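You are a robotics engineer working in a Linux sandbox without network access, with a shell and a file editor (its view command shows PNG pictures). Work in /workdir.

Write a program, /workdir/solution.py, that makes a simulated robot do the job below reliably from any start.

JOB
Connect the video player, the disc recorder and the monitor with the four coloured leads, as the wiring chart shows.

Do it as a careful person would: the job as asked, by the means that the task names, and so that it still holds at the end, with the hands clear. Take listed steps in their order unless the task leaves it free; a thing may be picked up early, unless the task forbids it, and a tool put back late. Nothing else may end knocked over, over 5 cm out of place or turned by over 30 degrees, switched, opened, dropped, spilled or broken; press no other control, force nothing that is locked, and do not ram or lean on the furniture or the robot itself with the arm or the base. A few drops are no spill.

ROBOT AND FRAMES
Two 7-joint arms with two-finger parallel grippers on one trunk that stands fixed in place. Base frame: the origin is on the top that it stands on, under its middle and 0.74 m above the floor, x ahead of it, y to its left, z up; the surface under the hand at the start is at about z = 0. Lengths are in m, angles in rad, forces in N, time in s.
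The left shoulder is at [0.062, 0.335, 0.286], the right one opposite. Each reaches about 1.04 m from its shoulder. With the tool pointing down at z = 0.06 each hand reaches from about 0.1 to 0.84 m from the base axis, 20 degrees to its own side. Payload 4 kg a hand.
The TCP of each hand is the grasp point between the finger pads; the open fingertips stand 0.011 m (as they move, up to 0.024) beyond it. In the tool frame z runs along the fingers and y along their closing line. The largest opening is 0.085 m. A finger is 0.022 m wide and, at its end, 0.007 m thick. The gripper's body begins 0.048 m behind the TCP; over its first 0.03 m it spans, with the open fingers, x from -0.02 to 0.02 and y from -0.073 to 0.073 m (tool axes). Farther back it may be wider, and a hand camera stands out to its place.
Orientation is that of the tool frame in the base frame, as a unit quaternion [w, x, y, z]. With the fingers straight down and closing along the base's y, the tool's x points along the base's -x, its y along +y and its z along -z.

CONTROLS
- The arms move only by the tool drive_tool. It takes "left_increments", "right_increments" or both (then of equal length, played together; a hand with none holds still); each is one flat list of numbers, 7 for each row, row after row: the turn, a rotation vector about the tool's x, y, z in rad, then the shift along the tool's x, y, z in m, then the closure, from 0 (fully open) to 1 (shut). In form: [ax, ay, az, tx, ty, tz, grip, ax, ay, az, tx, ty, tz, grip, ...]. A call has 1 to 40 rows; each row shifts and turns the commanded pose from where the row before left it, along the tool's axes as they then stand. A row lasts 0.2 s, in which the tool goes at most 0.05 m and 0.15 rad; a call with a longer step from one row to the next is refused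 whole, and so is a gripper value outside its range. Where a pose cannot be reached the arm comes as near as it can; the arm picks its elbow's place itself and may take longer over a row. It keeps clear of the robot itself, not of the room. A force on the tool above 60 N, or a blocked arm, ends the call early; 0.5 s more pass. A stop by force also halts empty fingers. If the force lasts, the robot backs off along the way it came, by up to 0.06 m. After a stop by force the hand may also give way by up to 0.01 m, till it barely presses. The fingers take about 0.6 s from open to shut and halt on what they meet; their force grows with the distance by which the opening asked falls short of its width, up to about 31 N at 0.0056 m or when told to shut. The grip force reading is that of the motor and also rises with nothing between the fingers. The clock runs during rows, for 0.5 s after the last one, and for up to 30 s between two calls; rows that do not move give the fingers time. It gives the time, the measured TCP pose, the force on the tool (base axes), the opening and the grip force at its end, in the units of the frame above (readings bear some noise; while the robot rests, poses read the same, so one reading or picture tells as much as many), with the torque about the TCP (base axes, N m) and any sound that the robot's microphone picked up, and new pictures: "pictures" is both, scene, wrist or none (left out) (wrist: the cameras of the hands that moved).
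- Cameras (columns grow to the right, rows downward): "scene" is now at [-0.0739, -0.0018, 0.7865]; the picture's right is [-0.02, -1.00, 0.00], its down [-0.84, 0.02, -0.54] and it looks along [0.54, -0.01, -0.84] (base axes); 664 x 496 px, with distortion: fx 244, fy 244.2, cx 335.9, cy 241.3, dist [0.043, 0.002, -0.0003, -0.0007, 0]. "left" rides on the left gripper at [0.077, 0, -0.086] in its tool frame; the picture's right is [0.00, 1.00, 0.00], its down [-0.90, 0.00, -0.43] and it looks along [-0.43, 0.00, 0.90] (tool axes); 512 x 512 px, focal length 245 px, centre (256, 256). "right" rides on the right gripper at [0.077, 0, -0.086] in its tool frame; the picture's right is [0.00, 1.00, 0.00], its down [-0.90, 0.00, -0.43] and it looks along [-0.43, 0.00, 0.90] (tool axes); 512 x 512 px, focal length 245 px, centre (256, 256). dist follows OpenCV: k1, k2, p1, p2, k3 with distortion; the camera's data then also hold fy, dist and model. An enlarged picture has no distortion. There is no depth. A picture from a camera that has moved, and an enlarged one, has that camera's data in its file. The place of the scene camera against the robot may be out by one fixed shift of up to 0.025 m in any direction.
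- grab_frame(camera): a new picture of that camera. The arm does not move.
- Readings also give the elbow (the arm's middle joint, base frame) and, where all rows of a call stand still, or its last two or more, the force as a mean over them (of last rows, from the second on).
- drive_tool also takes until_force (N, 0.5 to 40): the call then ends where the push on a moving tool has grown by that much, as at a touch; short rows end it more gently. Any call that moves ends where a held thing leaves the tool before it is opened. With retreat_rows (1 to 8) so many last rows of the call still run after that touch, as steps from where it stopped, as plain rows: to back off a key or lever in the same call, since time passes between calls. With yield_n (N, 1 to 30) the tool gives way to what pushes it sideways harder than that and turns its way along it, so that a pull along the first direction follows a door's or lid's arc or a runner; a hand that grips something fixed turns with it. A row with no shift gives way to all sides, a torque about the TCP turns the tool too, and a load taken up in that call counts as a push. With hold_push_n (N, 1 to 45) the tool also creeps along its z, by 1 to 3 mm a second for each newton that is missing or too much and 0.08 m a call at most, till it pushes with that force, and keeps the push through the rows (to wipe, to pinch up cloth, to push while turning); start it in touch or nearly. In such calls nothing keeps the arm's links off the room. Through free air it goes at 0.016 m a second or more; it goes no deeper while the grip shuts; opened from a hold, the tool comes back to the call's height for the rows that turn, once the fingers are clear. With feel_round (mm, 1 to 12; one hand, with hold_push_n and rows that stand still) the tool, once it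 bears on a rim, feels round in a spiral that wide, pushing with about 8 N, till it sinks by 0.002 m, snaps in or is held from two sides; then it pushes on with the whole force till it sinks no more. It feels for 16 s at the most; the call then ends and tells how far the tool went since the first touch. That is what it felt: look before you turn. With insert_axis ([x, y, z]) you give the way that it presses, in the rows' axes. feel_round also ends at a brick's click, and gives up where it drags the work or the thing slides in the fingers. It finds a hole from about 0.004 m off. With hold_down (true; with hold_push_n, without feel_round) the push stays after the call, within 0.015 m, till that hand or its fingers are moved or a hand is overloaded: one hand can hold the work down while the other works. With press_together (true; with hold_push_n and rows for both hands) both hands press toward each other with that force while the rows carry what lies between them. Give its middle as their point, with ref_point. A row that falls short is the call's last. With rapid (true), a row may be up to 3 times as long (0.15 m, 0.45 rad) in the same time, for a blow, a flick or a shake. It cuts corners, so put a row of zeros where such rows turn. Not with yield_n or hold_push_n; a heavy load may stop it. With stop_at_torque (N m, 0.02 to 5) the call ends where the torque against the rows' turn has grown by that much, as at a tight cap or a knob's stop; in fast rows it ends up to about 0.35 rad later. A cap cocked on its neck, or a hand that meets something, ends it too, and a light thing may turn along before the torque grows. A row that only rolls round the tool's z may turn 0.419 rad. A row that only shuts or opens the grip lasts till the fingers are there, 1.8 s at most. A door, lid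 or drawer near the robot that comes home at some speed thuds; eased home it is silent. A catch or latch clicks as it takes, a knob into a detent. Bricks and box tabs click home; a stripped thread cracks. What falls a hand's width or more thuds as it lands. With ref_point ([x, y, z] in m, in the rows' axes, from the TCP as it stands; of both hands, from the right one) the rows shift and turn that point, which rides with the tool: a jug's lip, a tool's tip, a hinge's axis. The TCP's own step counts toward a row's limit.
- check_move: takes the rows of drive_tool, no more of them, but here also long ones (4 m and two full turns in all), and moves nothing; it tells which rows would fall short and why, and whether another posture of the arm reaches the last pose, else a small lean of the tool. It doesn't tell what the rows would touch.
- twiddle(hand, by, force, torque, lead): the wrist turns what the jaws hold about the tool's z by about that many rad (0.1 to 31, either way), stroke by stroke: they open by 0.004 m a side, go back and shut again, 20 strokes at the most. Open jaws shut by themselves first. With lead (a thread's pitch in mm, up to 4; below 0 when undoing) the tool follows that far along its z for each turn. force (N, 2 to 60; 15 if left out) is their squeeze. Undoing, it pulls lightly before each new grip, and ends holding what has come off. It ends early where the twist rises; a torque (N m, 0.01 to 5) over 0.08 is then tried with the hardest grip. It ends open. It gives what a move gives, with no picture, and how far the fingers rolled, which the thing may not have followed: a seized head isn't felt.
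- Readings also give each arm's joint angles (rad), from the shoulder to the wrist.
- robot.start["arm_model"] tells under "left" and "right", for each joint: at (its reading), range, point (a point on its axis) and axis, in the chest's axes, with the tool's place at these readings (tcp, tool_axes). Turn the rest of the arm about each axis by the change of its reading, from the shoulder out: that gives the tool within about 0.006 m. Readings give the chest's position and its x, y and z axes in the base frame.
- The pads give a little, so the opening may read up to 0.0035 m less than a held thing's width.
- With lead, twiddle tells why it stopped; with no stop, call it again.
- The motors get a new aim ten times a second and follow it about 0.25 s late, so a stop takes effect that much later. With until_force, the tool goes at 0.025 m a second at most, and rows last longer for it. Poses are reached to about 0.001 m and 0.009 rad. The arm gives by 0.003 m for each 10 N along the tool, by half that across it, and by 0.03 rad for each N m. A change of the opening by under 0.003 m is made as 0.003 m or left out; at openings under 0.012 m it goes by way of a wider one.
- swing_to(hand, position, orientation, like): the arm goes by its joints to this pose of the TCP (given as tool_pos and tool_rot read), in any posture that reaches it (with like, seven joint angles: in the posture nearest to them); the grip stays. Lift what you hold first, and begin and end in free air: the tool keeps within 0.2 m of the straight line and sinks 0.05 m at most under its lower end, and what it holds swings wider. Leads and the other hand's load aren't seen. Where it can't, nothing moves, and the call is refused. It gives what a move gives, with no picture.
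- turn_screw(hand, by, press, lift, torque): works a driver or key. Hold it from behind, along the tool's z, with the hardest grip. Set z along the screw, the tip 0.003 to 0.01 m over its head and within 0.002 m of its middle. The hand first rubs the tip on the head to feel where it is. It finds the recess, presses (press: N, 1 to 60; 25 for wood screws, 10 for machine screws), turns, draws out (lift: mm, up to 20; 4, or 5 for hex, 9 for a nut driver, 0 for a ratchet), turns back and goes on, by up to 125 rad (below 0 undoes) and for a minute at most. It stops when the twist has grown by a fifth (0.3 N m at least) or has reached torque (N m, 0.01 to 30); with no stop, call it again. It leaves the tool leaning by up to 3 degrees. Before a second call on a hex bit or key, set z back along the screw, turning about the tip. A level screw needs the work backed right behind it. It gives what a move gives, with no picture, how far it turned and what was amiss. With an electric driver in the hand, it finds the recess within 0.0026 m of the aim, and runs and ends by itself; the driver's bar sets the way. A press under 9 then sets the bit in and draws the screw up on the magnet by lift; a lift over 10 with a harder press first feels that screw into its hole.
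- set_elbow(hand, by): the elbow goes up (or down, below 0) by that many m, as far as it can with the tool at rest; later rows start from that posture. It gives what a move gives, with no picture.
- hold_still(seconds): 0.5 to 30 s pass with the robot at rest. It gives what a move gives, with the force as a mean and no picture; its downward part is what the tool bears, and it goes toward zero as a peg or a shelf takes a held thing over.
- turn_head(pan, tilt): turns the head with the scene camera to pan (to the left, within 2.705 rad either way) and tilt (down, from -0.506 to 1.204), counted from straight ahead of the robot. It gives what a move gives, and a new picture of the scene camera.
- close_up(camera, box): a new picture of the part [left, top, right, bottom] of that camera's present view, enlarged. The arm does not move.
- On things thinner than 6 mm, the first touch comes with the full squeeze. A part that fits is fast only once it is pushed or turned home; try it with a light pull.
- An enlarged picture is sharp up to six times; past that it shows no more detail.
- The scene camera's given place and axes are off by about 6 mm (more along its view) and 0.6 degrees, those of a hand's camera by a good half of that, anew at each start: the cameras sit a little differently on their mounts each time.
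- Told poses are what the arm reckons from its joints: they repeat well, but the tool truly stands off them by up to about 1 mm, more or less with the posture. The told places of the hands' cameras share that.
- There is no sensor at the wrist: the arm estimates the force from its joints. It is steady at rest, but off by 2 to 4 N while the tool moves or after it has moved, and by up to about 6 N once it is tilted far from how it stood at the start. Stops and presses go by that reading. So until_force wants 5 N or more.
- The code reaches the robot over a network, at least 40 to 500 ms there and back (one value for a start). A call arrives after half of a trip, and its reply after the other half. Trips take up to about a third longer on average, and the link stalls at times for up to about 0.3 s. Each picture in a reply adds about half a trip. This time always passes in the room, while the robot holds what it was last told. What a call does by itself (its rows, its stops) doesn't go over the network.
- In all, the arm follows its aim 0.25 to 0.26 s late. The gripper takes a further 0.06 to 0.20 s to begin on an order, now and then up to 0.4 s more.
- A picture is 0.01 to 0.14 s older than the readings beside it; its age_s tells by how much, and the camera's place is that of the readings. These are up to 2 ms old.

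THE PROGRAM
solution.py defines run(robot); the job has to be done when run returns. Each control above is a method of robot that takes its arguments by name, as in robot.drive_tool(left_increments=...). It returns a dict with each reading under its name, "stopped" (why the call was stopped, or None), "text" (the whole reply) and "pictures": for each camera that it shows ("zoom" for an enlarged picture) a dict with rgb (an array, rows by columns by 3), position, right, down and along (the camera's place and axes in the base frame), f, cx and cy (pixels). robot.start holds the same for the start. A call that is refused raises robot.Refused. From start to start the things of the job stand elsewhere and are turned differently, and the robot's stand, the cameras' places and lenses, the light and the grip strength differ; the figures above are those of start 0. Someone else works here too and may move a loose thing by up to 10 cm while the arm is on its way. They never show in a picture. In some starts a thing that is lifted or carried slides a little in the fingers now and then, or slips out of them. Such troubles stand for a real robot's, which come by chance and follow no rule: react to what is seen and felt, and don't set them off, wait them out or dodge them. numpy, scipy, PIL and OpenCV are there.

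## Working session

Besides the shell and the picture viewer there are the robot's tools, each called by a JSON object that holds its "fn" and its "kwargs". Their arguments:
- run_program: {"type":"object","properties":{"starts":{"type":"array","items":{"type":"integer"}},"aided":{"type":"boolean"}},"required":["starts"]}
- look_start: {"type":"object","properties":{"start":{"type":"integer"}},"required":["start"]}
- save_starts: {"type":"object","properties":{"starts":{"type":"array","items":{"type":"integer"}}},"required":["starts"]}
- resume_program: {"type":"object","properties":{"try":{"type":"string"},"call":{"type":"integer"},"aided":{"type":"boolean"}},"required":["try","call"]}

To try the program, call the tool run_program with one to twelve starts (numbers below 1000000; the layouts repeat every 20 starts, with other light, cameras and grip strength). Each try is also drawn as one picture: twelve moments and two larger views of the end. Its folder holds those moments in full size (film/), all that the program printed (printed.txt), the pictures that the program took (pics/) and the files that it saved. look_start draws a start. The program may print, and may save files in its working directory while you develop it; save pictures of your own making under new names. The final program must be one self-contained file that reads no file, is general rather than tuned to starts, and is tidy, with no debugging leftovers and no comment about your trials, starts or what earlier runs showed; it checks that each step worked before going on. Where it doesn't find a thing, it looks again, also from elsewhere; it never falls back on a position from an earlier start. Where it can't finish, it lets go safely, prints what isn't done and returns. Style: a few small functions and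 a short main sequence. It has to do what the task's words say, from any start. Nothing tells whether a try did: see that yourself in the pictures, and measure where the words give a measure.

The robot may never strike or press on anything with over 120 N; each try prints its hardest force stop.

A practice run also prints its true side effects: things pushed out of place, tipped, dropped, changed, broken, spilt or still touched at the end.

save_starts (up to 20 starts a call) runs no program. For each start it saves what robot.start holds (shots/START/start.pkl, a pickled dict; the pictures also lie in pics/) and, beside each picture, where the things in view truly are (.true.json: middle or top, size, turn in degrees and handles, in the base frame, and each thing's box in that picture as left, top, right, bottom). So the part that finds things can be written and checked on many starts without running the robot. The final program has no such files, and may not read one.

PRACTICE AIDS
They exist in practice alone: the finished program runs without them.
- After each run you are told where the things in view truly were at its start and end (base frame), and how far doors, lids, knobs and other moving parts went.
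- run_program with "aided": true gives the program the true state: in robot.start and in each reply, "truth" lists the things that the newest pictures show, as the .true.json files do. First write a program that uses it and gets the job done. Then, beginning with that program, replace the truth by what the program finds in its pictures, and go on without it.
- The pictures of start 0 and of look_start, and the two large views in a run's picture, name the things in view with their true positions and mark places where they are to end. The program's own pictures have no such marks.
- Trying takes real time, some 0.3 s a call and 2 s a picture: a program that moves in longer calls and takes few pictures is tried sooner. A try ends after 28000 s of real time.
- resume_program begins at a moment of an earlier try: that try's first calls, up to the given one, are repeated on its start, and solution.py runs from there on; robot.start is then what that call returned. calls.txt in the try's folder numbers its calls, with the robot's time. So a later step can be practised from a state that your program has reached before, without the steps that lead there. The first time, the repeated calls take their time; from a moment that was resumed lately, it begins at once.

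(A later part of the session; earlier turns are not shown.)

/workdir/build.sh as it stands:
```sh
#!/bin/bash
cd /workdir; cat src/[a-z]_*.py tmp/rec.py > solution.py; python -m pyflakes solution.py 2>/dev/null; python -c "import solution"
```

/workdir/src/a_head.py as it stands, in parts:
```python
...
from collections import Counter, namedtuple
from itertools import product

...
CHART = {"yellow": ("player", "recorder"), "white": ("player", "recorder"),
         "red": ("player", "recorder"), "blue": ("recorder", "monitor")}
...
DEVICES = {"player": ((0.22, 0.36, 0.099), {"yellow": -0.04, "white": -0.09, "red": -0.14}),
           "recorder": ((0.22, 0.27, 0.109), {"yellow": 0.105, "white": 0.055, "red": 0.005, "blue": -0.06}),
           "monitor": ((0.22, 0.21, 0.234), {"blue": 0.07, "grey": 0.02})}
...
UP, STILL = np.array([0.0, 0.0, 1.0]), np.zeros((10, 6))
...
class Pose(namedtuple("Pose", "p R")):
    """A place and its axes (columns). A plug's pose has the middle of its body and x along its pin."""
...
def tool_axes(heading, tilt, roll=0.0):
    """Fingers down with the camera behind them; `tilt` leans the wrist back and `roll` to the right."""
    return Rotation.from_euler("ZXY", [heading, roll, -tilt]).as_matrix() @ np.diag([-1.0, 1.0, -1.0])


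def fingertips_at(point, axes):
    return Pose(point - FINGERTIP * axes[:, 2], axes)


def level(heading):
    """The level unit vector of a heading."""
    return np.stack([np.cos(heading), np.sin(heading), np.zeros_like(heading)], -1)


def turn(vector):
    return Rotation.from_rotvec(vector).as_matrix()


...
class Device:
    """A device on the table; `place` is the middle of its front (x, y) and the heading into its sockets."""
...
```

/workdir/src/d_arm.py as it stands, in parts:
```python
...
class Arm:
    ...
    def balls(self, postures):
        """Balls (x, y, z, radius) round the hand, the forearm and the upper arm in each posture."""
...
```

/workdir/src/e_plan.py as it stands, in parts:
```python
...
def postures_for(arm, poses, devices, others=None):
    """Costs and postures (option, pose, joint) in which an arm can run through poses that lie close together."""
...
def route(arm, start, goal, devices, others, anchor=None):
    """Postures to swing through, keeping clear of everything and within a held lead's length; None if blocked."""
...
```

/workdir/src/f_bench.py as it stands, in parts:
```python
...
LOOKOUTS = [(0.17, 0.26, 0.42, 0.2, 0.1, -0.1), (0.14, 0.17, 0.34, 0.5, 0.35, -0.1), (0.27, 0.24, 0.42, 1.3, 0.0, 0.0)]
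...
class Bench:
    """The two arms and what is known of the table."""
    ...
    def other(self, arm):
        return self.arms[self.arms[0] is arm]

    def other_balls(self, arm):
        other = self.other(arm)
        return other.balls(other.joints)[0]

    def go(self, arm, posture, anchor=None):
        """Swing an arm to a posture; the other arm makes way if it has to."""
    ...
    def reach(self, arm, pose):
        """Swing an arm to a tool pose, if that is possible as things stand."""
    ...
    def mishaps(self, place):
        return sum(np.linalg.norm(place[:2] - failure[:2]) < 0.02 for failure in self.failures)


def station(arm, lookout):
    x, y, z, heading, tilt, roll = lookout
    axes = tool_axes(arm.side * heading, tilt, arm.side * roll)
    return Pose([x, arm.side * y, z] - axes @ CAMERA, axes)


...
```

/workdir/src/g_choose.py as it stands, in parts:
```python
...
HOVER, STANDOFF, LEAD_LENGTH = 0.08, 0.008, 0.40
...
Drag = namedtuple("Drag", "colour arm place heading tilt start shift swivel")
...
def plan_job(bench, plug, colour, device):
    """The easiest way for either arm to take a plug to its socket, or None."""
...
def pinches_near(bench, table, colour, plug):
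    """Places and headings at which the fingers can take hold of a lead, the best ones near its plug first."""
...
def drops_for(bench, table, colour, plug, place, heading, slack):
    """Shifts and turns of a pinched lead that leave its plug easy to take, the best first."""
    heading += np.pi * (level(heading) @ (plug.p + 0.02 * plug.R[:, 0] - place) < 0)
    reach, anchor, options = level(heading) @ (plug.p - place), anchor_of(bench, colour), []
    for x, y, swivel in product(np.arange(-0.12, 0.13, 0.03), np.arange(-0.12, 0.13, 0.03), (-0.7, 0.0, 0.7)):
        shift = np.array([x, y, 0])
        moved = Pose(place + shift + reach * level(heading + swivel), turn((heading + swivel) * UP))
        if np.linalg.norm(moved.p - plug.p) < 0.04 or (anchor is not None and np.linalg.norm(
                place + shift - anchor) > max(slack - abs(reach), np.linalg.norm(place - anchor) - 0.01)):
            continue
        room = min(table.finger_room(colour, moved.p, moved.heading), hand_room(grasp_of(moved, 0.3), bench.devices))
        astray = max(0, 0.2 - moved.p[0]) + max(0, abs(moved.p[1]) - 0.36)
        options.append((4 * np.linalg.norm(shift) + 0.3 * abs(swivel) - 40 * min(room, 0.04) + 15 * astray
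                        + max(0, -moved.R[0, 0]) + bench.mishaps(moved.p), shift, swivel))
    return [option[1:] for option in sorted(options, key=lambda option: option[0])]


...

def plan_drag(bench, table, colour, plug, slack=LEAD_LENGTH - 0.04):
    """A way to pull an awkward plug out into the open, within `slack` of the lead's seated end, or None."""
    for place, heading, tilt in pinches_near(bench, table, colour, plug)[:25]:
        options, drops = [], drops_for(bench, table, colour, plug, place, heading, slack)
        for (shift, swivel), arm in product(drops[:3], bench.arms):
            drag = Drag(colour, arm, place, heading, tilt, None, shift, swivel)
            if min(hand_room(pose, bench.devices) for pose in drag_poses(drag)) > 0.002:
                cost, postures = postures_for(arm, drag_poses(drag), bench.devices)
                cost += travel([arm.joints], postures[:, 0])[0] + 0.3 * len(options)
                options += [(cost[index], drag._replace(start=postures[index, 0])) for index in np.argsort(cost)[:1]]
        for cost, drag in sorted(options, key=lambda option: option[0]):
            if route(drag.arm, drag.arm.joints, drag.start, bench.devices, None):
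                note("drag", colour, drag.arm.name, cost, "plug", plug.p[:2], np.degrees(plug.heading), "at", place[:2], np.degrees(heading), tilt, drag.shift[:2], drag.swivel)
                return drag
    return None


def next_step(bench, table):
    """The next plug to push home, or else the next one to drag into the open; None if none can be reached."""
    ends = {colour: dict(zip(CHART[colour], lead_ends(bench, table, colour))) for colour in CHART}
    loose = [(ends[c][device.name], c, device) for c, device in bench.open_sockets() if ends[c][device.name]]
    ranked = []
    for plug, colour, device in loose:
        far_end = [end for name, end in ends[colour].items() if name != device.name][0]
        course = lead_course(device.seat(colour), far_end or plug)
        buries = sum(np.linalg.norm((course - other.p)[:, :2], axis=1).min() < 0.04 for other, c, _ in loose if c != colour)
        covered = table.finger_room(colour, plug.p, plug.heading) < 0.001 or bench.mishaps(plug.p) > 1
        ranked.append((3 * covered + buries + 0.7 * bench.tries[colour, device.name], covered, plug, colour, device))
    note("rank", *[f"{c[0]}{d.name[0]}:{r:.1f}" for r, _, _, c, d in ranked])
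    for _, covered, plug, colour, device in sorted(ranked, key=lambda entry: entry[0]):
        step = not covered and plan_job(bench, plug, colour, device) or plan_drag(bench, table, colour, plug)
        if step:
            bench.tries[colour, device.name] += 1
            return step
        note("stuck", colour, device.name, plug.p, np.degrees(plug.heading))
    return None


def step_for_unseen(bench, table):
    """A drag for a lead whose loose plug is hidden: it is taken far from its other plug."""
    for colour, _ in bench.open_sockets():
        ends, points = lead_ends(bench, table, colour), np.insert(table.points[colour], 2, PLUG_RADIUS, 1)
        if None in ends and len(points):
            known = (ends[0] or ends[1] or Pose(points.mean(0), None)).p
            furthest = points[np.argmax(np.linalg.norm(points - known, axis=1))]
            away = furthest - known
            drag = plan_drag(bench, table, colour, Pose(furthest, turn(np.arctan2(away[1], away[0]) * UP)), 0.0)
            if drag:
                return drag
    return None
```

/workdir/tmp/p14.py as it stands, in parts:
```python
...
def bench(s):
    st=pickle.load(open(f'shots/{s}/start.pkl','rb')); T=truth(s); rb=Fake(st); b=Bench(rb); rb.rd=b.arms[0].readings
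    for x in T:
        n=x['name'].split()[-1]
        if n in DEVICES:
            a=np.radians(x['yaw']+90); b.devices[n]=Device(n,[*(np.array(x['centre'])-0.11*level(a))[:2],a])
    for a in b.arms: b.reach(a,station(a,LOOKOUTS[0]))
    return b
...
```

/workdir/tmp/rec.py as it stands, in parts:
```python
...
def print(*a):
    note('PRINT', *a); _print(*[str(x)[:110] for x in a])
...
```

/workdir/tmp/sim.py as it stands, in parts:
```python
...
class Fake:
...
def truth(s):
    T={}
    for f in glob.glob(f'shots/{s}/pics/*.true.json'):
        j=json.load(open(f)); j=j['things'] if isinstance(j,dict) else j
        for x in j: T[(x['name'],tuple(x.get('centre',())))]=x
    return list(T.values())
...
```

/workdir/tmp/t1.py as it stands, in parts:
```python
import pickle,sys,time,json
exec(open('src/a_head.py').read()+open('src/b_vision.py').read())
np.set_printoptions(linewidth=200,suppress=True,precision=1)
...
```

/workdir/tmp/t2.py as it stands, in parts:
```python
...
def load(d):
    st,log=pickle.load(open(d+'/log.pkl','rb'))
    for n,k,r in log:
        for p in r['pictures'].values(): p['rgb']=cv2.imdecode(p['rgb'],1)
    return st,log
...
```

```bash
cd /workdir; cat src/h_work.py; cat tmp/rec.py; cat tmp/sim.py
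```

```text
# ---------------------------------------------------------------- handling plugs and leads

def zoom_on(arm, point, size):
    """An enlarged picture, `size` pixels wide, round a point."""
    local = (point - arm.pose.p) @ arm.pose.R - CAMERA
    pixel = 256 + 245 * np.array([local[1], local @ np.cross(CAMERA_AIM, [0, 1, 0])]) / (local @ CAMERA_AIM)
    left, top = np.clip(pixel - size / 2, 0, 512 - size).astype(int).tolist()
    return arm.look([left, top, left + size, top + size])


def look_closely(bench, arm, place):
    view = zoom_on(arm, place, 200)
    return view, LeadMap([bench.with_hidden(view)], place, (0.07, 0.07), 0.0005)


def take(arm, pose, widths):
    """Lower the fingers to a pose and shut them on something within a range of widths."""
    arm.move(pose + 0.02 * UP)
    free = arm.reading("contact_force")
    if not arm.move(pose, step=0.007) or arm.reading("contact_force")[2] - free[2] > 10:
        raise Setback("the fingers did not get down to the table")
    note("down", arm.pose.p - pose.p, arm.reading("contact_force") - free)
    arm.grip(0.0)
    note("gripped", arm.reading("width"))
    check_held(arm, widths)


def check_held(arm, widths=(0.0095, 0.0135)):
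    if not widths[0] < arm.reading("width") < widths[1]:
        raise Setback(f"the {arm.name} hand does not hold what it should")


def let_go(arm):
    """Open the fingers a little and lift them clear."""
    if arm.opening < OPENING:
        arm.grip(OPENING)
    if arm.pose.p[2] < 0.085:
        arm.move(arm.pose + (0.03 * UP - 0.05 * arm.pose.R[:, 2]))
    arm.opening, arm.busy = OPENING, False


def pull_clear(bench, drag):
    """Pinch a lead and carry it a little way, so that its plug comes to lie in the open."""
    arm = drag.arm
    bench.failures.append(drag.place)
    try:
        bench.go(arm, drag.start)
        table = look_closely(bench, arm, drag.place)[1]
        place, opening = table.astride(drag.colour, drag.place, drag.heading) or (None, None)
        if not opening or table.finger_room(drag.colour, place, drag.heading, opening) < 0:
            raise Setback(f"the {drag.colour} lead does not lie as it seemed")
        poses = drag_poses(drag._replace(place=place))
        note("pinch", place - drag.place, opening)
        if hand_room(poses[1], bench.devices, opening) < -0.002:
            raise Setback(f"there is no room for the hand at the {drag.colour} lead")
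        arm.opening = opening
        take(arm, poses[1], (0.0005, 0.02))
        arm.move(poses[2])
        arm.move(poses[3], step=0.015)
        note("dragged", arm.reading("width"), arm.reading("contact_force"))
        arm.move(poses[4], step=0.012)
    finally:
        let_go(arm)


def pick_up(bench, job):
    """Look closely at the plug, take it and lift it; returns the tool's pose in the plug's frame."""
    arm = job.arm
    bench.go(arm, job.pick[0])
    view, table = look_closely(bench, arm, job.plug.p)
    near = [plug for _, plug in table.plugs(job.colour)
            if np.linalg.norm(plug.p - job.plug.p) < 0.025 and plug.R[:, 0] @ job.plug.R[:, 0] > 0.85]
    if not near:
        raise Setback(f"the {job.colour} plug is not where it was")
    plug = fit_lying_plug(view, near[0])
    grasp = grasp_of(plug, job.tilt)
    room = table.finger_room(job.colour, plug.p, plug.heading)
    note("hover", plug.p[:2], np.degrees(plug.heading), room, plug=plug, colour=job.colour)
    if room < -0.001 or hand_room(grasp, bench.devices) < 0:
        bench.failures.append(plug.p)
        raise Setback(f"there is no room for the fingers at the {job.colour} plug")
    take(arm, grasp, (0.0095, 0.0135))
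    hold = Pose((plug.inverse @ arm.pose).p * [1, 0, 1], tool_axes(0.0, job.tilt))
    note("hold", hold=hold, colour=job.colour)
    zoom_on(arm, plug.p, 130)
    arm.move(arm.pose + HOVER * UP, step=0.02)
    check_held(arm)
    return hold


def hold_down(bench, job):
    """Press the other hand's shut fingers on top of the device, as nearly in line with the socket as they can."""
    helper, device = bench.other(job.arm), job.device
    others = np.vstack([*job.arm.balls(job.put), bench.other_balls(helper)])
    options = []
    for depth, aside, lean, heading in product((0.06, 0.13), (0.0, 0.06), (0.0, 0.4), (0.7, 1.8)):
        edge = device.size[1] / 2 - 0.03
        across = np.clip(device.sockets[job.colour] + helper.side * aside, -edge, edge)
        point = device.point([depth, across, device.size[2] + 0.011 * np.sin(lean)])
        pose = fingertips_at(point, turn([-helper.side * lean, 0, 0]) @ tool_axes(helper.side * heading, 0.0))
        cost, postures = postures_for(helper, [pose + 0.05 * UP, pose], bench.devices, others)
        cost += travel([helper.joints], postures[:, 0])[0] + 10 * abs(across - device.sockets[job.colour]) + lean
        options += [(cost[index], postures[index, 0], pose) for index in np.argsort(cost)[:1]]
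    for _, posture, pose in sorted(options, key=lambda option: option[0])[:4]:
        if route(helper, helper.joints, posture, bench.devices, bench.other_balls(helper)):
            bench.go(helper, posture)
            helper.busy = True
            helper.opening = 0.0
            helper.move(pose + 0.006 * UP, step=0.012)
            reply = helper.drive(STILL, hold_push_n=25, hold_down=True, insert_axis=(-UP @ pose.R).tolist())
            note("brace", pose.p, helper.pose.p - pose.p, helper.reading("contact_force"), reply["stopped"])
            return True
    note("no brace")
    return False


def press(arm, device, force, rows=STILL, **options):
    """Push the held plug straight into a device's front, and ease off again."""
    axis = (device.axes[:, 0] @ arm.pose.R).tolist()
    reply = arm.drive(rows, hold_push_n=force, insert_axis=axis, **options)
    note("push", reply.get("heard"), reply.get(f"the {arm.name} tool went since the first touch"), reply.get(f"{arm.name}_mean force"))
    if arm.reading("contact_force") @ device.axes[:, 0] < -7:
        arm.drive(STILL, hold_push_n=2, insert_axis=axis)


def rock(arm, device, colour):
    """Rock a plug that binds in its socket up and down and from side to side while pushing."""
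    sway = 0.02 * np.repeat([1, -1, -1, 1], 3)[:, None]
    turns = np.vstack([sway * device.axes[:, 1], 0.7 * sway * UP]) @ arm.pose.R
    press(arm, device, 20, np.pad(turns, ((0, 0), (0, 3))),
          ref_point=((device.socket(colour) - arm.pose.p) @ arm.pose.R).tolist())


def line_up(bench, job, hold, raised):
    """Bring the pin just before the hole, as the hand's camera sees it between the fingers."""
    arm, device = job.arm, job.device
    if not arm.move(way_in(device, job.colour, job.roll, hold)[1] + raised * UP, step=0.012):
        raise Setback(f"the way to the {device.name}'s {job.colour} socket is blocked")
    check_held(arm)
    view = zoom_on(arm, (arm.pose @ hold.inverse).p, 130)
    pixel, quality = spot_socket(view, device, job.colour, 0.006, rim=False)
    shift = view.on_level(pixel, SOCKET_Z) - device.socket(job.colour)
    note("standoff", quality, shift @ device.axes, hold=hold, seat=device.seat(job.colour, job.roll))
    if quality > 0.2:
        device.place[:2] += shift[:2]
    elif quality < 0.05 and bench.tries[job.colour, device.name] == 1:
        raise Setback(f"the {device.name}'s {job.colour} socket is not before the plug")
    arm.move(way_in(device, job.colour, job.roll, hold)[1] + raised * UP + 0.004 * device.axes[:, 0])


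def push_home(bench, job, hold):
    """Push the plug into its socket until it clicks."""
    arm, device = job.arm, job.device
    for raised in (0.0, -0.0035, 0.0035):
        line_up(bench, job, hold, raised)
        press(arm, device, 26, feel_round=4)
        missing = (way_in(device, job.colour, job.roll, hold)[2].p - arm.pose.p) @ device.axes[:, 0]
        note("depth", -missing)
        if "snap" not in arm.heard and missing < 0.008:
            rock(arm, device, job.colour)
        zoom_on(arm, (arm.pose @ hold.inverse).p, 130)
        if "snap" in arm.heard:
            device.filled.add(job.colour)
            return
    raise Setback(f"the {job.colour} plug did not click into the {device.name}")


def release_device(helper):
    if helper.busy:
        helper.opening, helper.busy = OPENING, False
        helper.move(helper.pose + 0.06 * UP)


def put_back(bench, job):
    """Draw a plug back from its socket and lay it where it came from."""
    arm = job.arm
    if np.linalg.norm(arm.pose.p - job.device.socket(job.colour)) < 0.07:
        arm.move(arm.pose + -0.03 * job.device.axes[:, 0], step=0.01)
        arm.move(arm.pose + 0.05 * UP)
    release_device(bench.other(arm))
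    bench.go(arm, job.pick[0], anchor_of(bench, job.colour))
    arm.move(grasp_of(job.plug, job.tilt) + 0.004 * UP, step=0.015)


def connect(bench, job):
    """Take one plug from the table to its socket."""
    arm = job.arm
    try:
        arm.busy = True
        hold = pick_up(bench, job)
        waiting = way_in(job.device, job.colour, job.roll, hold)[0]
        bench.go(arm, arm.solve(waiting, job.put[:1], 10)[0][0], anchor_of(bench, job.colour))
        check_held(arm)
        zoom_on(arm, (arm.pose @ hold.inverse).p, 130)
        hold_down(bench, job)
        push_home(bench, job, hold)
    except Setback:
        bench.failures.append(job.plug.p)
        if arm.opening == 0 and arm.reading("width") > 0.002 and arm.pose.p[2] > 0.045:
            put_back(bench, job)
        raise
    finally:
        let_go(arm)
        release_device(bench.other(arm))


# ---------------------------------------------------------------- the job

def carry_out(bench, step):
    """Take a step; if the lead's other plug pops out meanwhile, its socket counts as open again."""
    seated = [device for device in bench.devices.values() if step.colour in device.filled]
    step.arm.heard = ""
    try:
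        (connect if isinstance(step, Job) else pull_clear)(bench, step)
    finally:
        for device in seated if "pop" in step.arm.heard else ():
            device.filled.remove(step.colour)


def choose_step(bench):
    """Look the table over, from more sides if need be; None when nothing is left that can be done."""
    step = next_step(bench, look_over(bench, LOOKOUTS[:1]))
    if step or not bench.open_sockets():
        return step
    table = look_over(bench, LOOKOUTS)
    return next_step(bench, table) or step_for_unseen(bench, table)


def run(robot):
    bench = Bench(robot)
    for arm in bench.arms:
        arm.grip(OPENING)
    for _ in range(45):
        try:
            if not bench.devices:
                find_devices(bench)
            step = choose_step(bench)
            if not step:
                break
            carry_out(bench, step)
        except Setback as setback:
            print("Setback:", setback)
    for colour, name in ORDER:
        if name not in bench.devices or colour not in bench.devices[name].filled:
            print(f"Not done: the {colour} plug is not in the {name}.")


# ---- development recorder ----
import pickle as _pk, time as _time
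_run = run
_state = {}
def _fmt(x):
    if isinstance(x, np.ndarray) and x.ndim == 0: x = x.item()
    if isinstance(x, dict): return '{' + ' '.join(f'{k}:{_fmt(v)}' for k, v in x.items()) + '}'
    if isinstance(x, (list, tuple, np.ndarray)): return '[' + ' '.join(_fmt(v) for v in x) + ']'
    if isinstance(x, (float, np.floating)): return ('%.4f' % x) if abs(x) < 0.1 else ('%.3f' % x if abs(x) < 10 else '%.0f' % x)
    return str(x)
def note(*a, **k):
    try: _note(*a, **k)
    except Exception as e: _state['f'].write('note failed %r\n' % (e,))
def _note(*a, **k):
    r = _state['rec']
    _state['f'].write('%4d t=%5.1f ' % (r.n, r.t) + ' '.join(_fmt(x) for x in a) + '\n'); _state['f'].flush()
    r.log.append(('note', dict(args=[str(x) if isinstance(x, Exception) else x for x in a], **{q: (tuple(v) if isinstance(v, Pose) else v) for q, v in k.items()}), {'pictures': {}}))
_print = print
def print(*a):
    note('PRINT', *a); _print(*[str(x)[:110] for x in a])
class _Rec:
    def __init__(s, robot):
        s._r = robot; s.start = robot.start; s.Refused = robot.Refused; s.log = []; s.n = 0; s.t = 0
    def __getattr__(s, name):
        f = getattr(s._r, name)
        def g(**kw):
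            s.n += 1
            try:
                rep = f(**kw)
            except s.Refused as e:
                note('   [refused]', name, str(e)[:300]); raise
            s.t = rep.get('time_s', s.t)
            r = dict(rep); r.pop('text', None); r['n'] = s.n
            r['pictures'] = {k: {**v, 'rgb': cv2.imencode('.png', v['rgb'])[1]} for k, v in (rep.get('pictures') or {}).items()}
            s.log.append((name, kw, r))
            if (rep.get('stopped') or rep.get('heard')) and not (rep.get('heard') in (None,'snap') and 'it sank' in str(rep.get('stopped'))): note('   [%s]' % name, str(rep.get('stopped'))[:150], '| heard', rep.get('heard'))
            return rep
        return g
def run(robot):
    r = _state['rec'] = _Rec(robot); _state['f'] = open('notes.txt', 'w'); t = _time.time()
    try: _run(r)
    finally:
        note('END real %.0f s, cpu %.0f s' % (_time.time() - t, _time.process_time()))
        _pk.dump((robot.start, r.log), open('log.pkl', 'wb'))
"""Kinematic stand-in to catch coding errors and check the plans on all layouts."""
import pickle,sys,time,json,glob
exec(''.join(open(f).read() for f in sorted(glob.glob('src/[a-z]_*.py'))))
np.set_printoptions(linewidth=200,suppress=True,precision=2)
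def note(*a,**k): pass
class Fake:
    Refused=KeyError
    def __init__(s,st): s.start=st; s.t=0
    def swing_to(s,hand,position,orientation,like):
        s.t+=1+3*np.abs(np.array(like)-s.rd[hand+'_joint angles']).max()
        return {'stopped':None,hand+'_tool_pos':position,hand+'_tool_rot':orientation,hand+'_joint angles':like}
    def drive_tool(s,**k): return {'stopped':None}
def truth(s):
    T={}
    for f in glob.glob(f'shots/{s}/pics/*.true.json'):
        j=json.load(open(f)); j=j['things'] if isinstance(j,dict) else j
        for x in j: T[(x['name'],tuple(x.get('centre',())))]=x
    return list(T.values())
if __name__=='__main__':
  for s in map(int,sys.argv[1:]):
    st=pickle.load(open(f'shots/{s}/start.pkl','rb')); T=truth(s); rb=Fake(st); b=Bench(rb); rb.rd=b.arms[0].readings
    for x in T:
        n=x['name'].split()[-1]
        if n in DEVICES:
            a=np.radians(x['yaw']+90); b.devices[n]=Device(n,[*(np.array(x['centre'])-0.11*level(a))[:2],a])
    if len(b.devices)<3: print(s,'devices missing'); continue
    print(s,[b.reach(a,station(a,L)) for L in LOOKOUTS[1:]+[OUT_OF_THE_WAY]+LOOKOUTS[:1] for a in b.arms],b.arms[0].joints)
    for colour,name in ORDER:
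        P=[x for x in T if x['name']==colour+' plug']; side=1 if name==CHART[colour][0] else -1
        if len(P)<2: continue
        x=max(P,key=lambda x:side*x['centre'][1]); h=np.radians(x['yaw']+90); h+=np.pi*(np.sin(h)*side<0)
        plug=Pose(np.array(x['centre']),turn(h*UP)); t=time.time()
        job=plan_job(b,plug,colour,b.devices[name]); t1=time.time()-t
        if not job: print('   ',colour,name,plug.p,round(np.degrees(wrap(h))),'NONE',[round(hand_room(grasp_of(plug,k),b.devices),3) for k in (0.2,0.35)]); continue
        rb.t=0; job.arm.busy=True
        try:
            b.go(job.arm,job.pick[0]); b.go(job.arm,job.put[0]); ok=hold_down(b,job)
        except Setback as e: ok=e
        for a in b.arms: a.busy=False
        there=[b.reach(a,station(a,LOOKOUTS[0])) for a in b.arms*2]
        print('   ',colour,name,plug.p,round(np.degrees(wrap(h))),job.arm.name,job.tilt,job.roll,'carry %.1f'%np.abs(job.pick[0]-job.put[0]).max(),'brace',ok,there[2:],'swing %.0fs'%rb.t,'cpu %.1f %.1f'%(t1,time.time()-t))
```

```bash
cd /workdir; ls runs | tail -20; (time python tmp/sim.py 12 17 13 15) 2>&1 | cut -c1-200
```

```text
012_start3
012_start5
012_start9
013_start10
013_start11
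013_start12
013_start13
013_start14
013_start15
013_start16
013_start17
013_start18
013_start19
013_start6
013_start8
014_start12
015_start0
016_start12
017_start0
018_start12
12 [True, True, True, True, True, True, True, True] [ 1.15 -0.48  0.48  2.04  0.23  1.39  2.21]
    red player [0.29 0.23 0.01] 97 left 0.33 0.25 carry 0.8 brace True [True, True] swing 22s cpu 1.0 1.9
    white player [0.34 0.21 0.01] 89 left 0.2 0.25 carry 0.7 brace True [True, True] swing 23s cpu 1.0 1.9
    yellow player [0.36 0.32 0.01] 94 left 0.2 0.25 carry 0.7 brace True [True, True] swing 21s cpu 1.0 1.6
    yellow recorder [ 0.39 -0.13  0.01] -86 right 0.2 0.0 carry 0.7 brace False [True, True] swing 12s cpu 0.7 1.4
    white recorder [ 0.28 -0.22  0.01] -97 right 0.45 0.0 carry 0.7 brace True [True, True] swing 24s cpu 1.0 2.0
    red recorder [ 0.4  -0.2   0.01] -74 right 0.2 0.0 carry 0.6 brace True [True, True] swing 21s cpu 1.0 1.9
    blue monitor [ 0.16 -0.29  0.01] -99 left 0.45 0.0 carry 1.1 brace True [True, True] swing 28s cpu 0.3 1.1
    blue recorder [0.22 0.15 0.01] 83 right 0.2 0.0 carry 0.6 brace True [True, True] swing 21s cpu 1.0 1.6
17 [True, True, True, True, True, True, True, True] [ 1.15 -0.48  0.48  2.04  0.23  1.39  2.21]
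    red player [0.26 0.25 0.01] 92 left 0.33 0.25 carry 0.8 brace True [True, True] swing 22s cpu 1.0 1.6
    white player [0.37 0.29 0.01] 90 left 0.2 0.25 carry 0.7 brace True [True, True] swing 21s cpu 1.0 1.7
    yellow player [0.35 0.38 0.01] 90 left 0.2 0.25 carry 0.6 brace True [True, True] swing 21s cpu 1.0 1.6
    yellow recorder [ 0.39 -0.06  0.01] -87 right 0.2 0.0 carry 0.8 brace False [True, True] swing 12s cpu 0.7 1.4
    white recorder [ 0.34 -0.15  0.01] -94 right 0.2 0.0 carry 0.9 brace True [True, True] swing 24s cpu 1.0 1.9
    red recorder [ 0.26 -0.2   0.01] -91 right 0.45 0.0 carry 0.8 brace True [True, True] swing 25s cpu 1.0 2.0
    blue monitor [ 0.33 -0.3   0.01] -79 right 0.45 -0.25 carry 0.5 brace True [True, True] swing 22s cpu 0.3 1.0
    blue recorder [0.23 0.13 0.01] 90 right 0.2 0.0 carry 0.8 brace True [True, True] swing 24s cpu 1.0 1.9
13 [True, True, True, True, True, True, True, True] [ 1.15 -0.48  0.48  2.04  0.23  1.39  2.21]
    red player [0.12 0.22 0.01] 101 right 0.33 0.0 carry 1.0 brace True [True, True] swing 23s cpu 0.7 1.5
    white player [0.24 0.28 0.01] 94 right 0.45 0.25 carry 0.9 brace True [True, True] swing 29s cpu 0.7 1.4
    yellow player [0.29 0.28 0.01] 92 NONE [np.float64(-0.019), np.float64(-0.018)]
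    yellow recorder [ 0.31 -0.17  0.01] -89 NONE [np.float64(-0.012), np.float64(-0.011)]
    white recorder [ 0.27 -0.16  0.01] -87 right 0.2 -0.25 carry 0.7 brace True [True, True] swing 19s cpu 1.0 1.6
    red recorder [ 0.19 -0.22  0.01] -82 left 0.33 0.0 carry 1.0 brace True [True, True] swing 27s cpu 0.7 1.4
15 [True, True, True, True, True, True, True, True] [ 1.15 -0.48  0.48  2.04  0.23  1.39  2.21]
    red player [0.28 0.12 0.01] 77 left 0.2 0.0 carry 0.9 brace True [True, True] swing 22s cpu 1.0 1.8
    white player [0.35 0.24 0.01] 87 left 0.2 0.0 carry 0.8 brace True [True, True] swing 21s cpu 1.0 1.6
    yellow player [0.39 0.15 0.01] 80 left 0.2 0.0 carry 0.8 brace True [True, True] swing 22s cpu 1.0 1.6
    yellow recorder [ 0.31 -0.29  0.01] -107 right 0.33 0.0 carry 0.7 brace True [True, True] swing 21s cpu 0.9 1.5
    white recorder [ 0.29 -0.21  0.01] -103 right 0.33 0.0 carry 0.8 brace True [True, True] swing 23s cpu 1.0 1.6
    red recorder [ 0.18 -0.31  0.01] -114 left 0.45 -0.25 carry 1.3 brace True [True, True] swing 30s cpu 0.6 1.2
    blue monitor [ 0.2  -0.39  0.01] -102 NONE [np.float64(0.029), np.float64(0.028)]
    blue recorder [0.21 0.05 0.01] 75 right 0.2 0.0 carry 0.5 brace True [True, True] swing 21s cpu 1.0 1.6

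real	0m44.826s
user	0m44.704s
sys	0m0.312s
```

```bash
cd /workdir; cat > tmp/p20.py <<'E'
import sys
sys.path.insert(0,'tmp')
from sim import *
import sim
def setup(s):
    st=pickle.load(open(f'shots/{s}/start.pkl','rb')); T=truth(s); rb=Fake(st); b=Bench(rb); rb.rd=b.arms[0].readings
    for x in T:
        n=x['name'].split()[-1]
        if n in DEVICES:
            a=np.radians(x['yaw']+90); b.devices[n]=Device(n,[*(np.array(x['centre'])-0.11*level(a))[:2],a])
    [b.reach(a,station(a,LOOKOUTS[0])) for a in b.arms]
    return b,T
def plug_of(T,colour,name):
    P=[x for x in T if x['name']==colour+' plug']; side=1 if name==CHART[colour][0] else -1
    x=max(P,key=lambda x:side*x['centre'][1]); h=np.radians(x['yaw']+90); h+=np.pi*(np.sin(h)*side<0)
    return Pose(np.array(x['centre']),turn(h*UP))
if __name__=='__main__':
  for s in (12,17):
    b,T=setup(s); device=b.devices['recorder']; job=plan_job(b,plug_of(T,'yellow','recorder'),'yellow',device)
    job.arm.busy=True; b.go(job.arm,job.pick[0]); b.go(job.arm,job.put[0])
    helper=b.other(job.arm); others=np.vstack([*job.arm.balls(job.put), b.other_balls(helper)])
    print(s,{n:d.place for n,d in b.devices.items()},job.put[2])
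    for depth,aside,lean,heading in product((0.06,0.13,0.18),(0.0,),(0.0,0.4,0.7),(0.0,0.7,1.8,2.6,-1.2)):
        edge = device.size[1] / 2 - 0.03
        across = np.clip(device.sockets[job.colour] + helper.side * aside, -edge, edge)
        point = device.point([depth, across, device.size[2] + 0.011 * np.sin(lean)])
        pose = fingertips_at(point, turn([-helper.side * lean, 0, 0]) @ tool_axes(helper.side * heading, 0.0))
        c0,_=postures_for(helper,[pose+0.05*UP,pose],b.devices,None)
        c,p=postures_for(helper,[pose+0.05*UP,pose],b.devices,others)
        r=len(c) and bool(route(helper,helper.joints,p[np.argmin(c),0],b.devices,b.other_balls(helper)))
        print(f'{depth}/{lean}/{heading}:{len(c0)},{len(c)},{int(r)}',end='  ')
    print()
E
python tmp/p20.py
```

```text
12 {'recorder': array([ 0.47, -0.07,  0.  ]), 'player': array([ 0.45,  0.28, -0.02]), 'monitor': array([ 0.47, -0.35,  0.  ])} [ 0.77  0.73 -0.08  1.68  0.35  0.62  2.04]
0.06/0.0/0.0:26,0,0  0.06/0.0/0.7:41,0,0  0.06/0.0/1.8:37,0,0  0.06/0.0/2.6:41,0,0  0.06/0.0/-1.2:45,0,0  0.06/0.4/0.0:50,0,0  0.06/0.4/0.7:40,0,0  0.06/0.4/1.8:43,0,0  0.06/0.4/2.6:52,0,0  0.06/0.4/-1.2:52,0,0  0.06/0.7/0.0:49,0,0  0.06/0.7/0.7:41,0,0  0.06/0.7/1.8:41,32,1  0.06/0.7/2.6:47,40,1  0.06/0.7/-1.2:53,41,1  0.13/0.0/0.0:0,0,0  0.13/0.0/0.7:0,0,0  0.13/0.0/1.8:0,0,0  0.13/0.0/2.6:0,0,0  0.13/0.0/-1.2:49,27,1  0.13/0.4/0.0:0,0,0  0.13/0.4/0.7:0,0,0  0.13/0.4/1.8:0,0,0  0.13/0.4/2.6:0,0,0  0.13/0.4/-1.2:51,32,1  0.13/0.7/0.0:0,0,0  0.13/0.7/0.7:0,0,0  0.13/0.7/1.8:0,0,0  0.13/0.7/2.6:0,0,0  0.13/0.7/-1.2:50,37,1  0.18/0.0/0.0:0,0,0  0.18/0.0/0.7:0,0,0  0.18/0.0/1.8:0,0,0  0.18/0.0/2.6:0,0,0  0.18/0.0/-1.2:0,0,0  0.18/0.4/0.0:0,0,0  0.18/0.4/0.7:0,0,0  0.18/0.4/1.8:0,0,0  0.18/0.4/2.6:0,0,0  0.18/0.4/-1.2:0,0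,0  0.18/0.7/0.0:0,0,0  0.18/0.7/0.7:0,0,0  0.18/0.7/1.8:0,0,0  0.18/0.7/2.6:0,0,0  0.18/0.7/-1.2:0,0,0  
17 {'recorder': array([ 0.47, -0.03,  0.  ]), 'monitor': array([ 0.46, -0.28, -0.19]), 'player': array([ 0.44,  0.32, -0.07])} [ 0.88  0.79 -0.01  1.54  0.26  0.7   2.06]
0.06/0.0/0.0:28,0,0  0.06/0.0/0.7:39,0,0  0.06/0.0/1.8:36,0,0  0.06/0.0/2.6:42,0,0  0.06/0.0/-1.2:44,0,0  0.06/0.4/0.0:49,0,0  0.06/0.4/0.7:42,0,0  0.06/0.4/1.8:45,0,0  0.06/0.4/2.6:57,0,0  0.06/0.4/-1.2:50,0,0  0.06/0.7/0.0:46,0,0  0.06/0.7/0.7:40,0,0  0.06/0.7/1.8:44,36,1  0.06/0.7/2.6:49,42,1  0.06/0.7/-1.2:56,43,1  0.13/0.0/0.0:0,0,0  0.13/0.0/0.7:0,0,0  0.13/0.0/1.8:0,0,0  0.13/0.0/2.6:0,0,0  0.13/0.0/-1.2:0,0,0  0.13/0.4/0.0:0,0,0  0.13/0.4/0.7:0,0,0  0.13/0.4/1.8:0,0,0  0.13/0.4/2.6:0,0,0  0.13/0.4/-1.2:0,0,0  0.13/0.7/0.0:0,0,0  0.13/0.7/0.7:0,0,0  0.13/0.7/1.8:0,0,0  0.13/0.7/2.6:0,0,0  0.13/0.7/-1.2:0,0,0  0.18/0.0/0.0:0,0,0  0.18/0.0/0.7:0,0,0  0.18/0.0/1.8:0,0,0  0.18/0.0/2.6:0,0,0  0.18/0.0/-1.2:0,0,0  0.18/0.4/0.0:0,0,0  0.18/0.4/0.7:0,0,0  0.18/0.4/1.8:0,0,0  0.18/0.4/2.6:0,0,0  0.18/0.4/-1.2:0,0,0  0.18/0.7/0.0:0,0,0  0.18/0.7/0.7:0,0,0  0.18/0.7/1.8:0,0,0  0.18/0.7/2.6:0,0,0  0.18/0.7/-1.2:0,0,0  
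```

```bash
cd /workdir; python - <<'E'
import re
p='src/h_work.py'; s=open(p).read()
s=s.replace("(0.0, 0.4), (0.7, 1.8)):","(0.0, 0.4), (0.7, 1.8, -1.2)):")
open(p,'w').write(s)
p='src/g_choose.py'; s=open(p).read()
s=s.replace('''    """Shifts and turns of a pinched lead that leave its plug easy to take, the best first."""''','''    """Shifts and turns of a pinched lead that leave its plug in the open, with the plug's pose, the best first."""''')
s=s.replace("bench.mishaps(moved.p), shift, swivel))","bench.mishaps(moved.p), shift, swivel, moved))")
old=s[s.index("def plan_drag("):s.index("            drag = Drag(colour")]
new='''def plan_drag(bench, table, colour, plug, device=None):
    """A way to pull an awkward plug out to where an arm can take it to its device, or None.

    Without a device the plug's pose is only a guess, and the lead is not pulled away from its seated end.
    """
    jobs, slack = {}, LEAD_LENGTH - 0.04 if device else 0.0

    def workable(drop):
        cell = (*np.round(drop[2].p / 0.05), round(drop[2].heading / 0.7))
        if cell not in jobs and device and len(jobs) < 40:
            jobs[cell] = plan_job(bench, drop[2], colour, device)
        return jobs.get(cell)

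    for place, heading, tilt in pinches_near(bench, table, colour, plug)[:25]:
        options, drops = [], drops_for(bench, table, colour, plug, place, heading, slack)
        for (shift, swivel, _), arm in product(list(islice(filter(workable, drops), 3)) or drops[:3], bench.arms):
'''
s=s.replace(old,new)
s=s.replace("or plan_drag(bench, table, colour, plug)\n","or plan_drag(bench, table, colour, plug, device)\n")
s=s.replace("turn(np.arctan2(away[1], away[0]) * UP)), 0.0)","turn(np.arctan2(away[1], away[0]) * UP)))")
open(p,'w').write(s)
p='src/a_head.py'; s=open(p).read()
s=s.replace("from itertools import product","from itertools import islice, product")
open(p,'w').write(s)
E
./build.sh; python tmp/sim.py 12 2>&1 | cut -c1-160
```

```text
12 [True, True, True, True, True, True, True, True] [ 1.15 -0.48  0.48  2.04  0.23  1.39  2.21]
    red player [0.29 0.23 0.01] 97 left 0.33 0.25 carry 0.8 brace True [True, True] swing 22s cpu 1.0 2.1
    white player [0.34 0.21 0.01] 89 left 0.2 0.25 carry 0.7 brace True [True, True] swing 23s cpu 1.0 2.1
    yellow player [0.36 0.32 0.01] 94 left 0.2 0.25 carry 0.7 brace True [True, True] swing 21s cpu 1.0 1.9
    yellow recorder [ 0.39 -0.13  0.01] -86 right 0.2 0.0 carry 0.7 brace True [True, True] swing 31s cpu 0.7 1.9
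    white recorder [ 0.28 -0.22  0.01] -97 right 0.45 0.0 carry 0.7 brace True [True, True] swing 24s cpu 1.0 2.2
    red recorder [ 0.4  -0.2   0.01] -74 right 0.2 0.0 carry 0.6 brace True [True, True] swing 21s cpu 1.0 2.1
    blue monitor [ 0.16 -0.29  0.01] -99 left 0.45 0.0 carry 1.1 brace True [True, True] swing 28s cpu 0.3 1.4
    blue recorder [0.22 0.15 0.01] 83 right 0.2 0.0 carry 0.6 brace True [True, True] swing 21s cpu 1.0 1.9
```

{"fn": "run_program", "kwargs": {"starts": [33,35]}}

```text
start 33: the program ran to its end; ended at 734 s after 356 calls; force stops 0; side effects: none; picture: runs/019_start33/film.png
truly, at the start (base frame, m): yellow lead middle [0.302, 0.054, 0.003]; yellow plug middle [0.292, 0.277, 0.006], turned 3.0 degrees; yellow plug middle [0.307, -0.169, 0.006], turned -179.0 degrees; white lead middle [0.253, 0.059, 0.003]; white plug middle [0.237, 0.281, 0.006], turned 4.0 degrees; white plug middle [0.266, -0.164, 0.006], turned -177.0 degrees; red lead middle [0.155, -0.004, 0.003]; red plug middle [0.118, 0.216, 0.006], turned 11.0 degrees; red plug middle [0.189, -0.224, 0.006], turned -172.0 degrees; blue lead middle [0.14, -0.211, 0.003]; blue plug middle [0.158, 0.011, 0.006], turned -174.0 degrees; blue plug middle [0.119, -0.433, 0.006], turned 172.0 degrees; video player middle [0.459, 0.177, 0.05], turned -82.0 degrees; video monitor middle [0.426, -0.453, 0.117], turned -96.0 degrees; leaflet middle [0.734, -0.1, 0.133], turned 90.0 degrees; disc recorder middle [0.468, -0.18, 0.055], turned -90.0 degrees
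truly, at the end (base frame, m): yellow lead middle [0.303, 0.005, 0.016]; yellow plug middle [0.344, 0.12, 0.042], turned 98.0 degrees; yellow plug middle [0.346, -0.076, 0.042], turned 90.0 degrees; white lead middle [0.237, -0.027, 0.021]; white plug middle [0.351, 0.07, 0.042], turned 86.0 degrees; white plug middle [0.346, -0.126, 0.042], turned -91.0 degrees; red lead middle [0.244, -0.088, 0.027]; red plug middle [0.346, -0.176, 0.042], turned 86.0 degrees; red plug middle [0.359, 0.021, 0.042], turned -81.0 degrees; blue lead middle [0.234, -0.258, 0.024]; blue plug middle [0.346, -0.241, 0.042], turned 90.0 degrees; blue plug middle [0.312, -0.37, 0.042], turned 126.0 degrees; video monitor middle [0.426, -0.453, 0.117], turned -96.0 degrees; video player middle [0.459, 0.177, 0.05], turned -82.0 degrees; disc recorder middle [0.468, -0.18, 0.055], turned -90.0 degrees
Setback: the way to the player's red socket is blocked

start 35: the program ran to its end; ended at 492 s after 244 calls; force stops 0; side effects: none; picture: runs/019_start35/film.png
truly, at the start (base frame, m): yellow lead middle [0.354, -0.072, 0.003]; yellow plug middle [0.386, 0.149, 0.006], turned -10.0 degrees; yellow plug middle [0.307, -0.29, 0.006], turned 163.0 degrees; white lead middle [0.331, 0.014, 0.003]; white plug middle [0.348, 0.236, 0.006], turned -3.0 degrees; white plug middle [0.294, -0.206, 0.006], turned 167.0 degrees; red lead middle [0.242, -0.096, 0.003]; red plug middle [0.281, 0.123, 0.006], turned -13.0 degrees; red plug middle [0.181, -0.308, 0.006], turned 156.0 degrees; blue lead middle [0.205, -0.173, 0.003]; blue plug middle [0.213, 0.047, 0.006], turned -15.0 degrees; blue plug middle [0.203, -0.392, 0.006], turned 168.0 degrees; video monitor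 middle [0.585, -0.445, 0.117], turned -90.0 degrees; disc recorder middle [0.56, -0.18, 0.055], turned -93.0 degrees; video player middle [0.563, 0.172, 0.05], turned -91.0 degrees
truly, at the end (base frame, m): yellow lead middle [0.333, 0.025, 0.026]; yellow plug middle [0.44, 0.135, 0.042], turned -91.0 degrees; yellow plug middle [0.446, -0.068, 0.042], turned -94.0 degrees; white lead middle [0.33, -0.014, 0.021]; white plug middle [0.439, 0.085, 0.042], turned -90.0 degrees; white plug middle [0.443, -0.118, 0.042], turned -94.0 degrees; red lead middle [0.328, -0.067, 0.024]; red plug middle [0.438, 0.035, 0.042], turned -89.0 degrees; red plug middle [0.44, -0.168, 0.042], turned -96.0 degrees; blue lead middle [0.365, -0.26, 0.028]; blue plug middle [0.435, -0.232, 0.042], turned -99.0 degrees; blue plug middle [0.465, -0.374, 0.042], turned -90.0 degrees; disc recorder middle [0.561, -0.18, 0.055], turned -94.0 degrees; video player middle [0.563, 0.172, 0.05], turned -91.0 degrees; video monitor middle [0.587, -0.445, 0.117], turned -91.0 degrees
```

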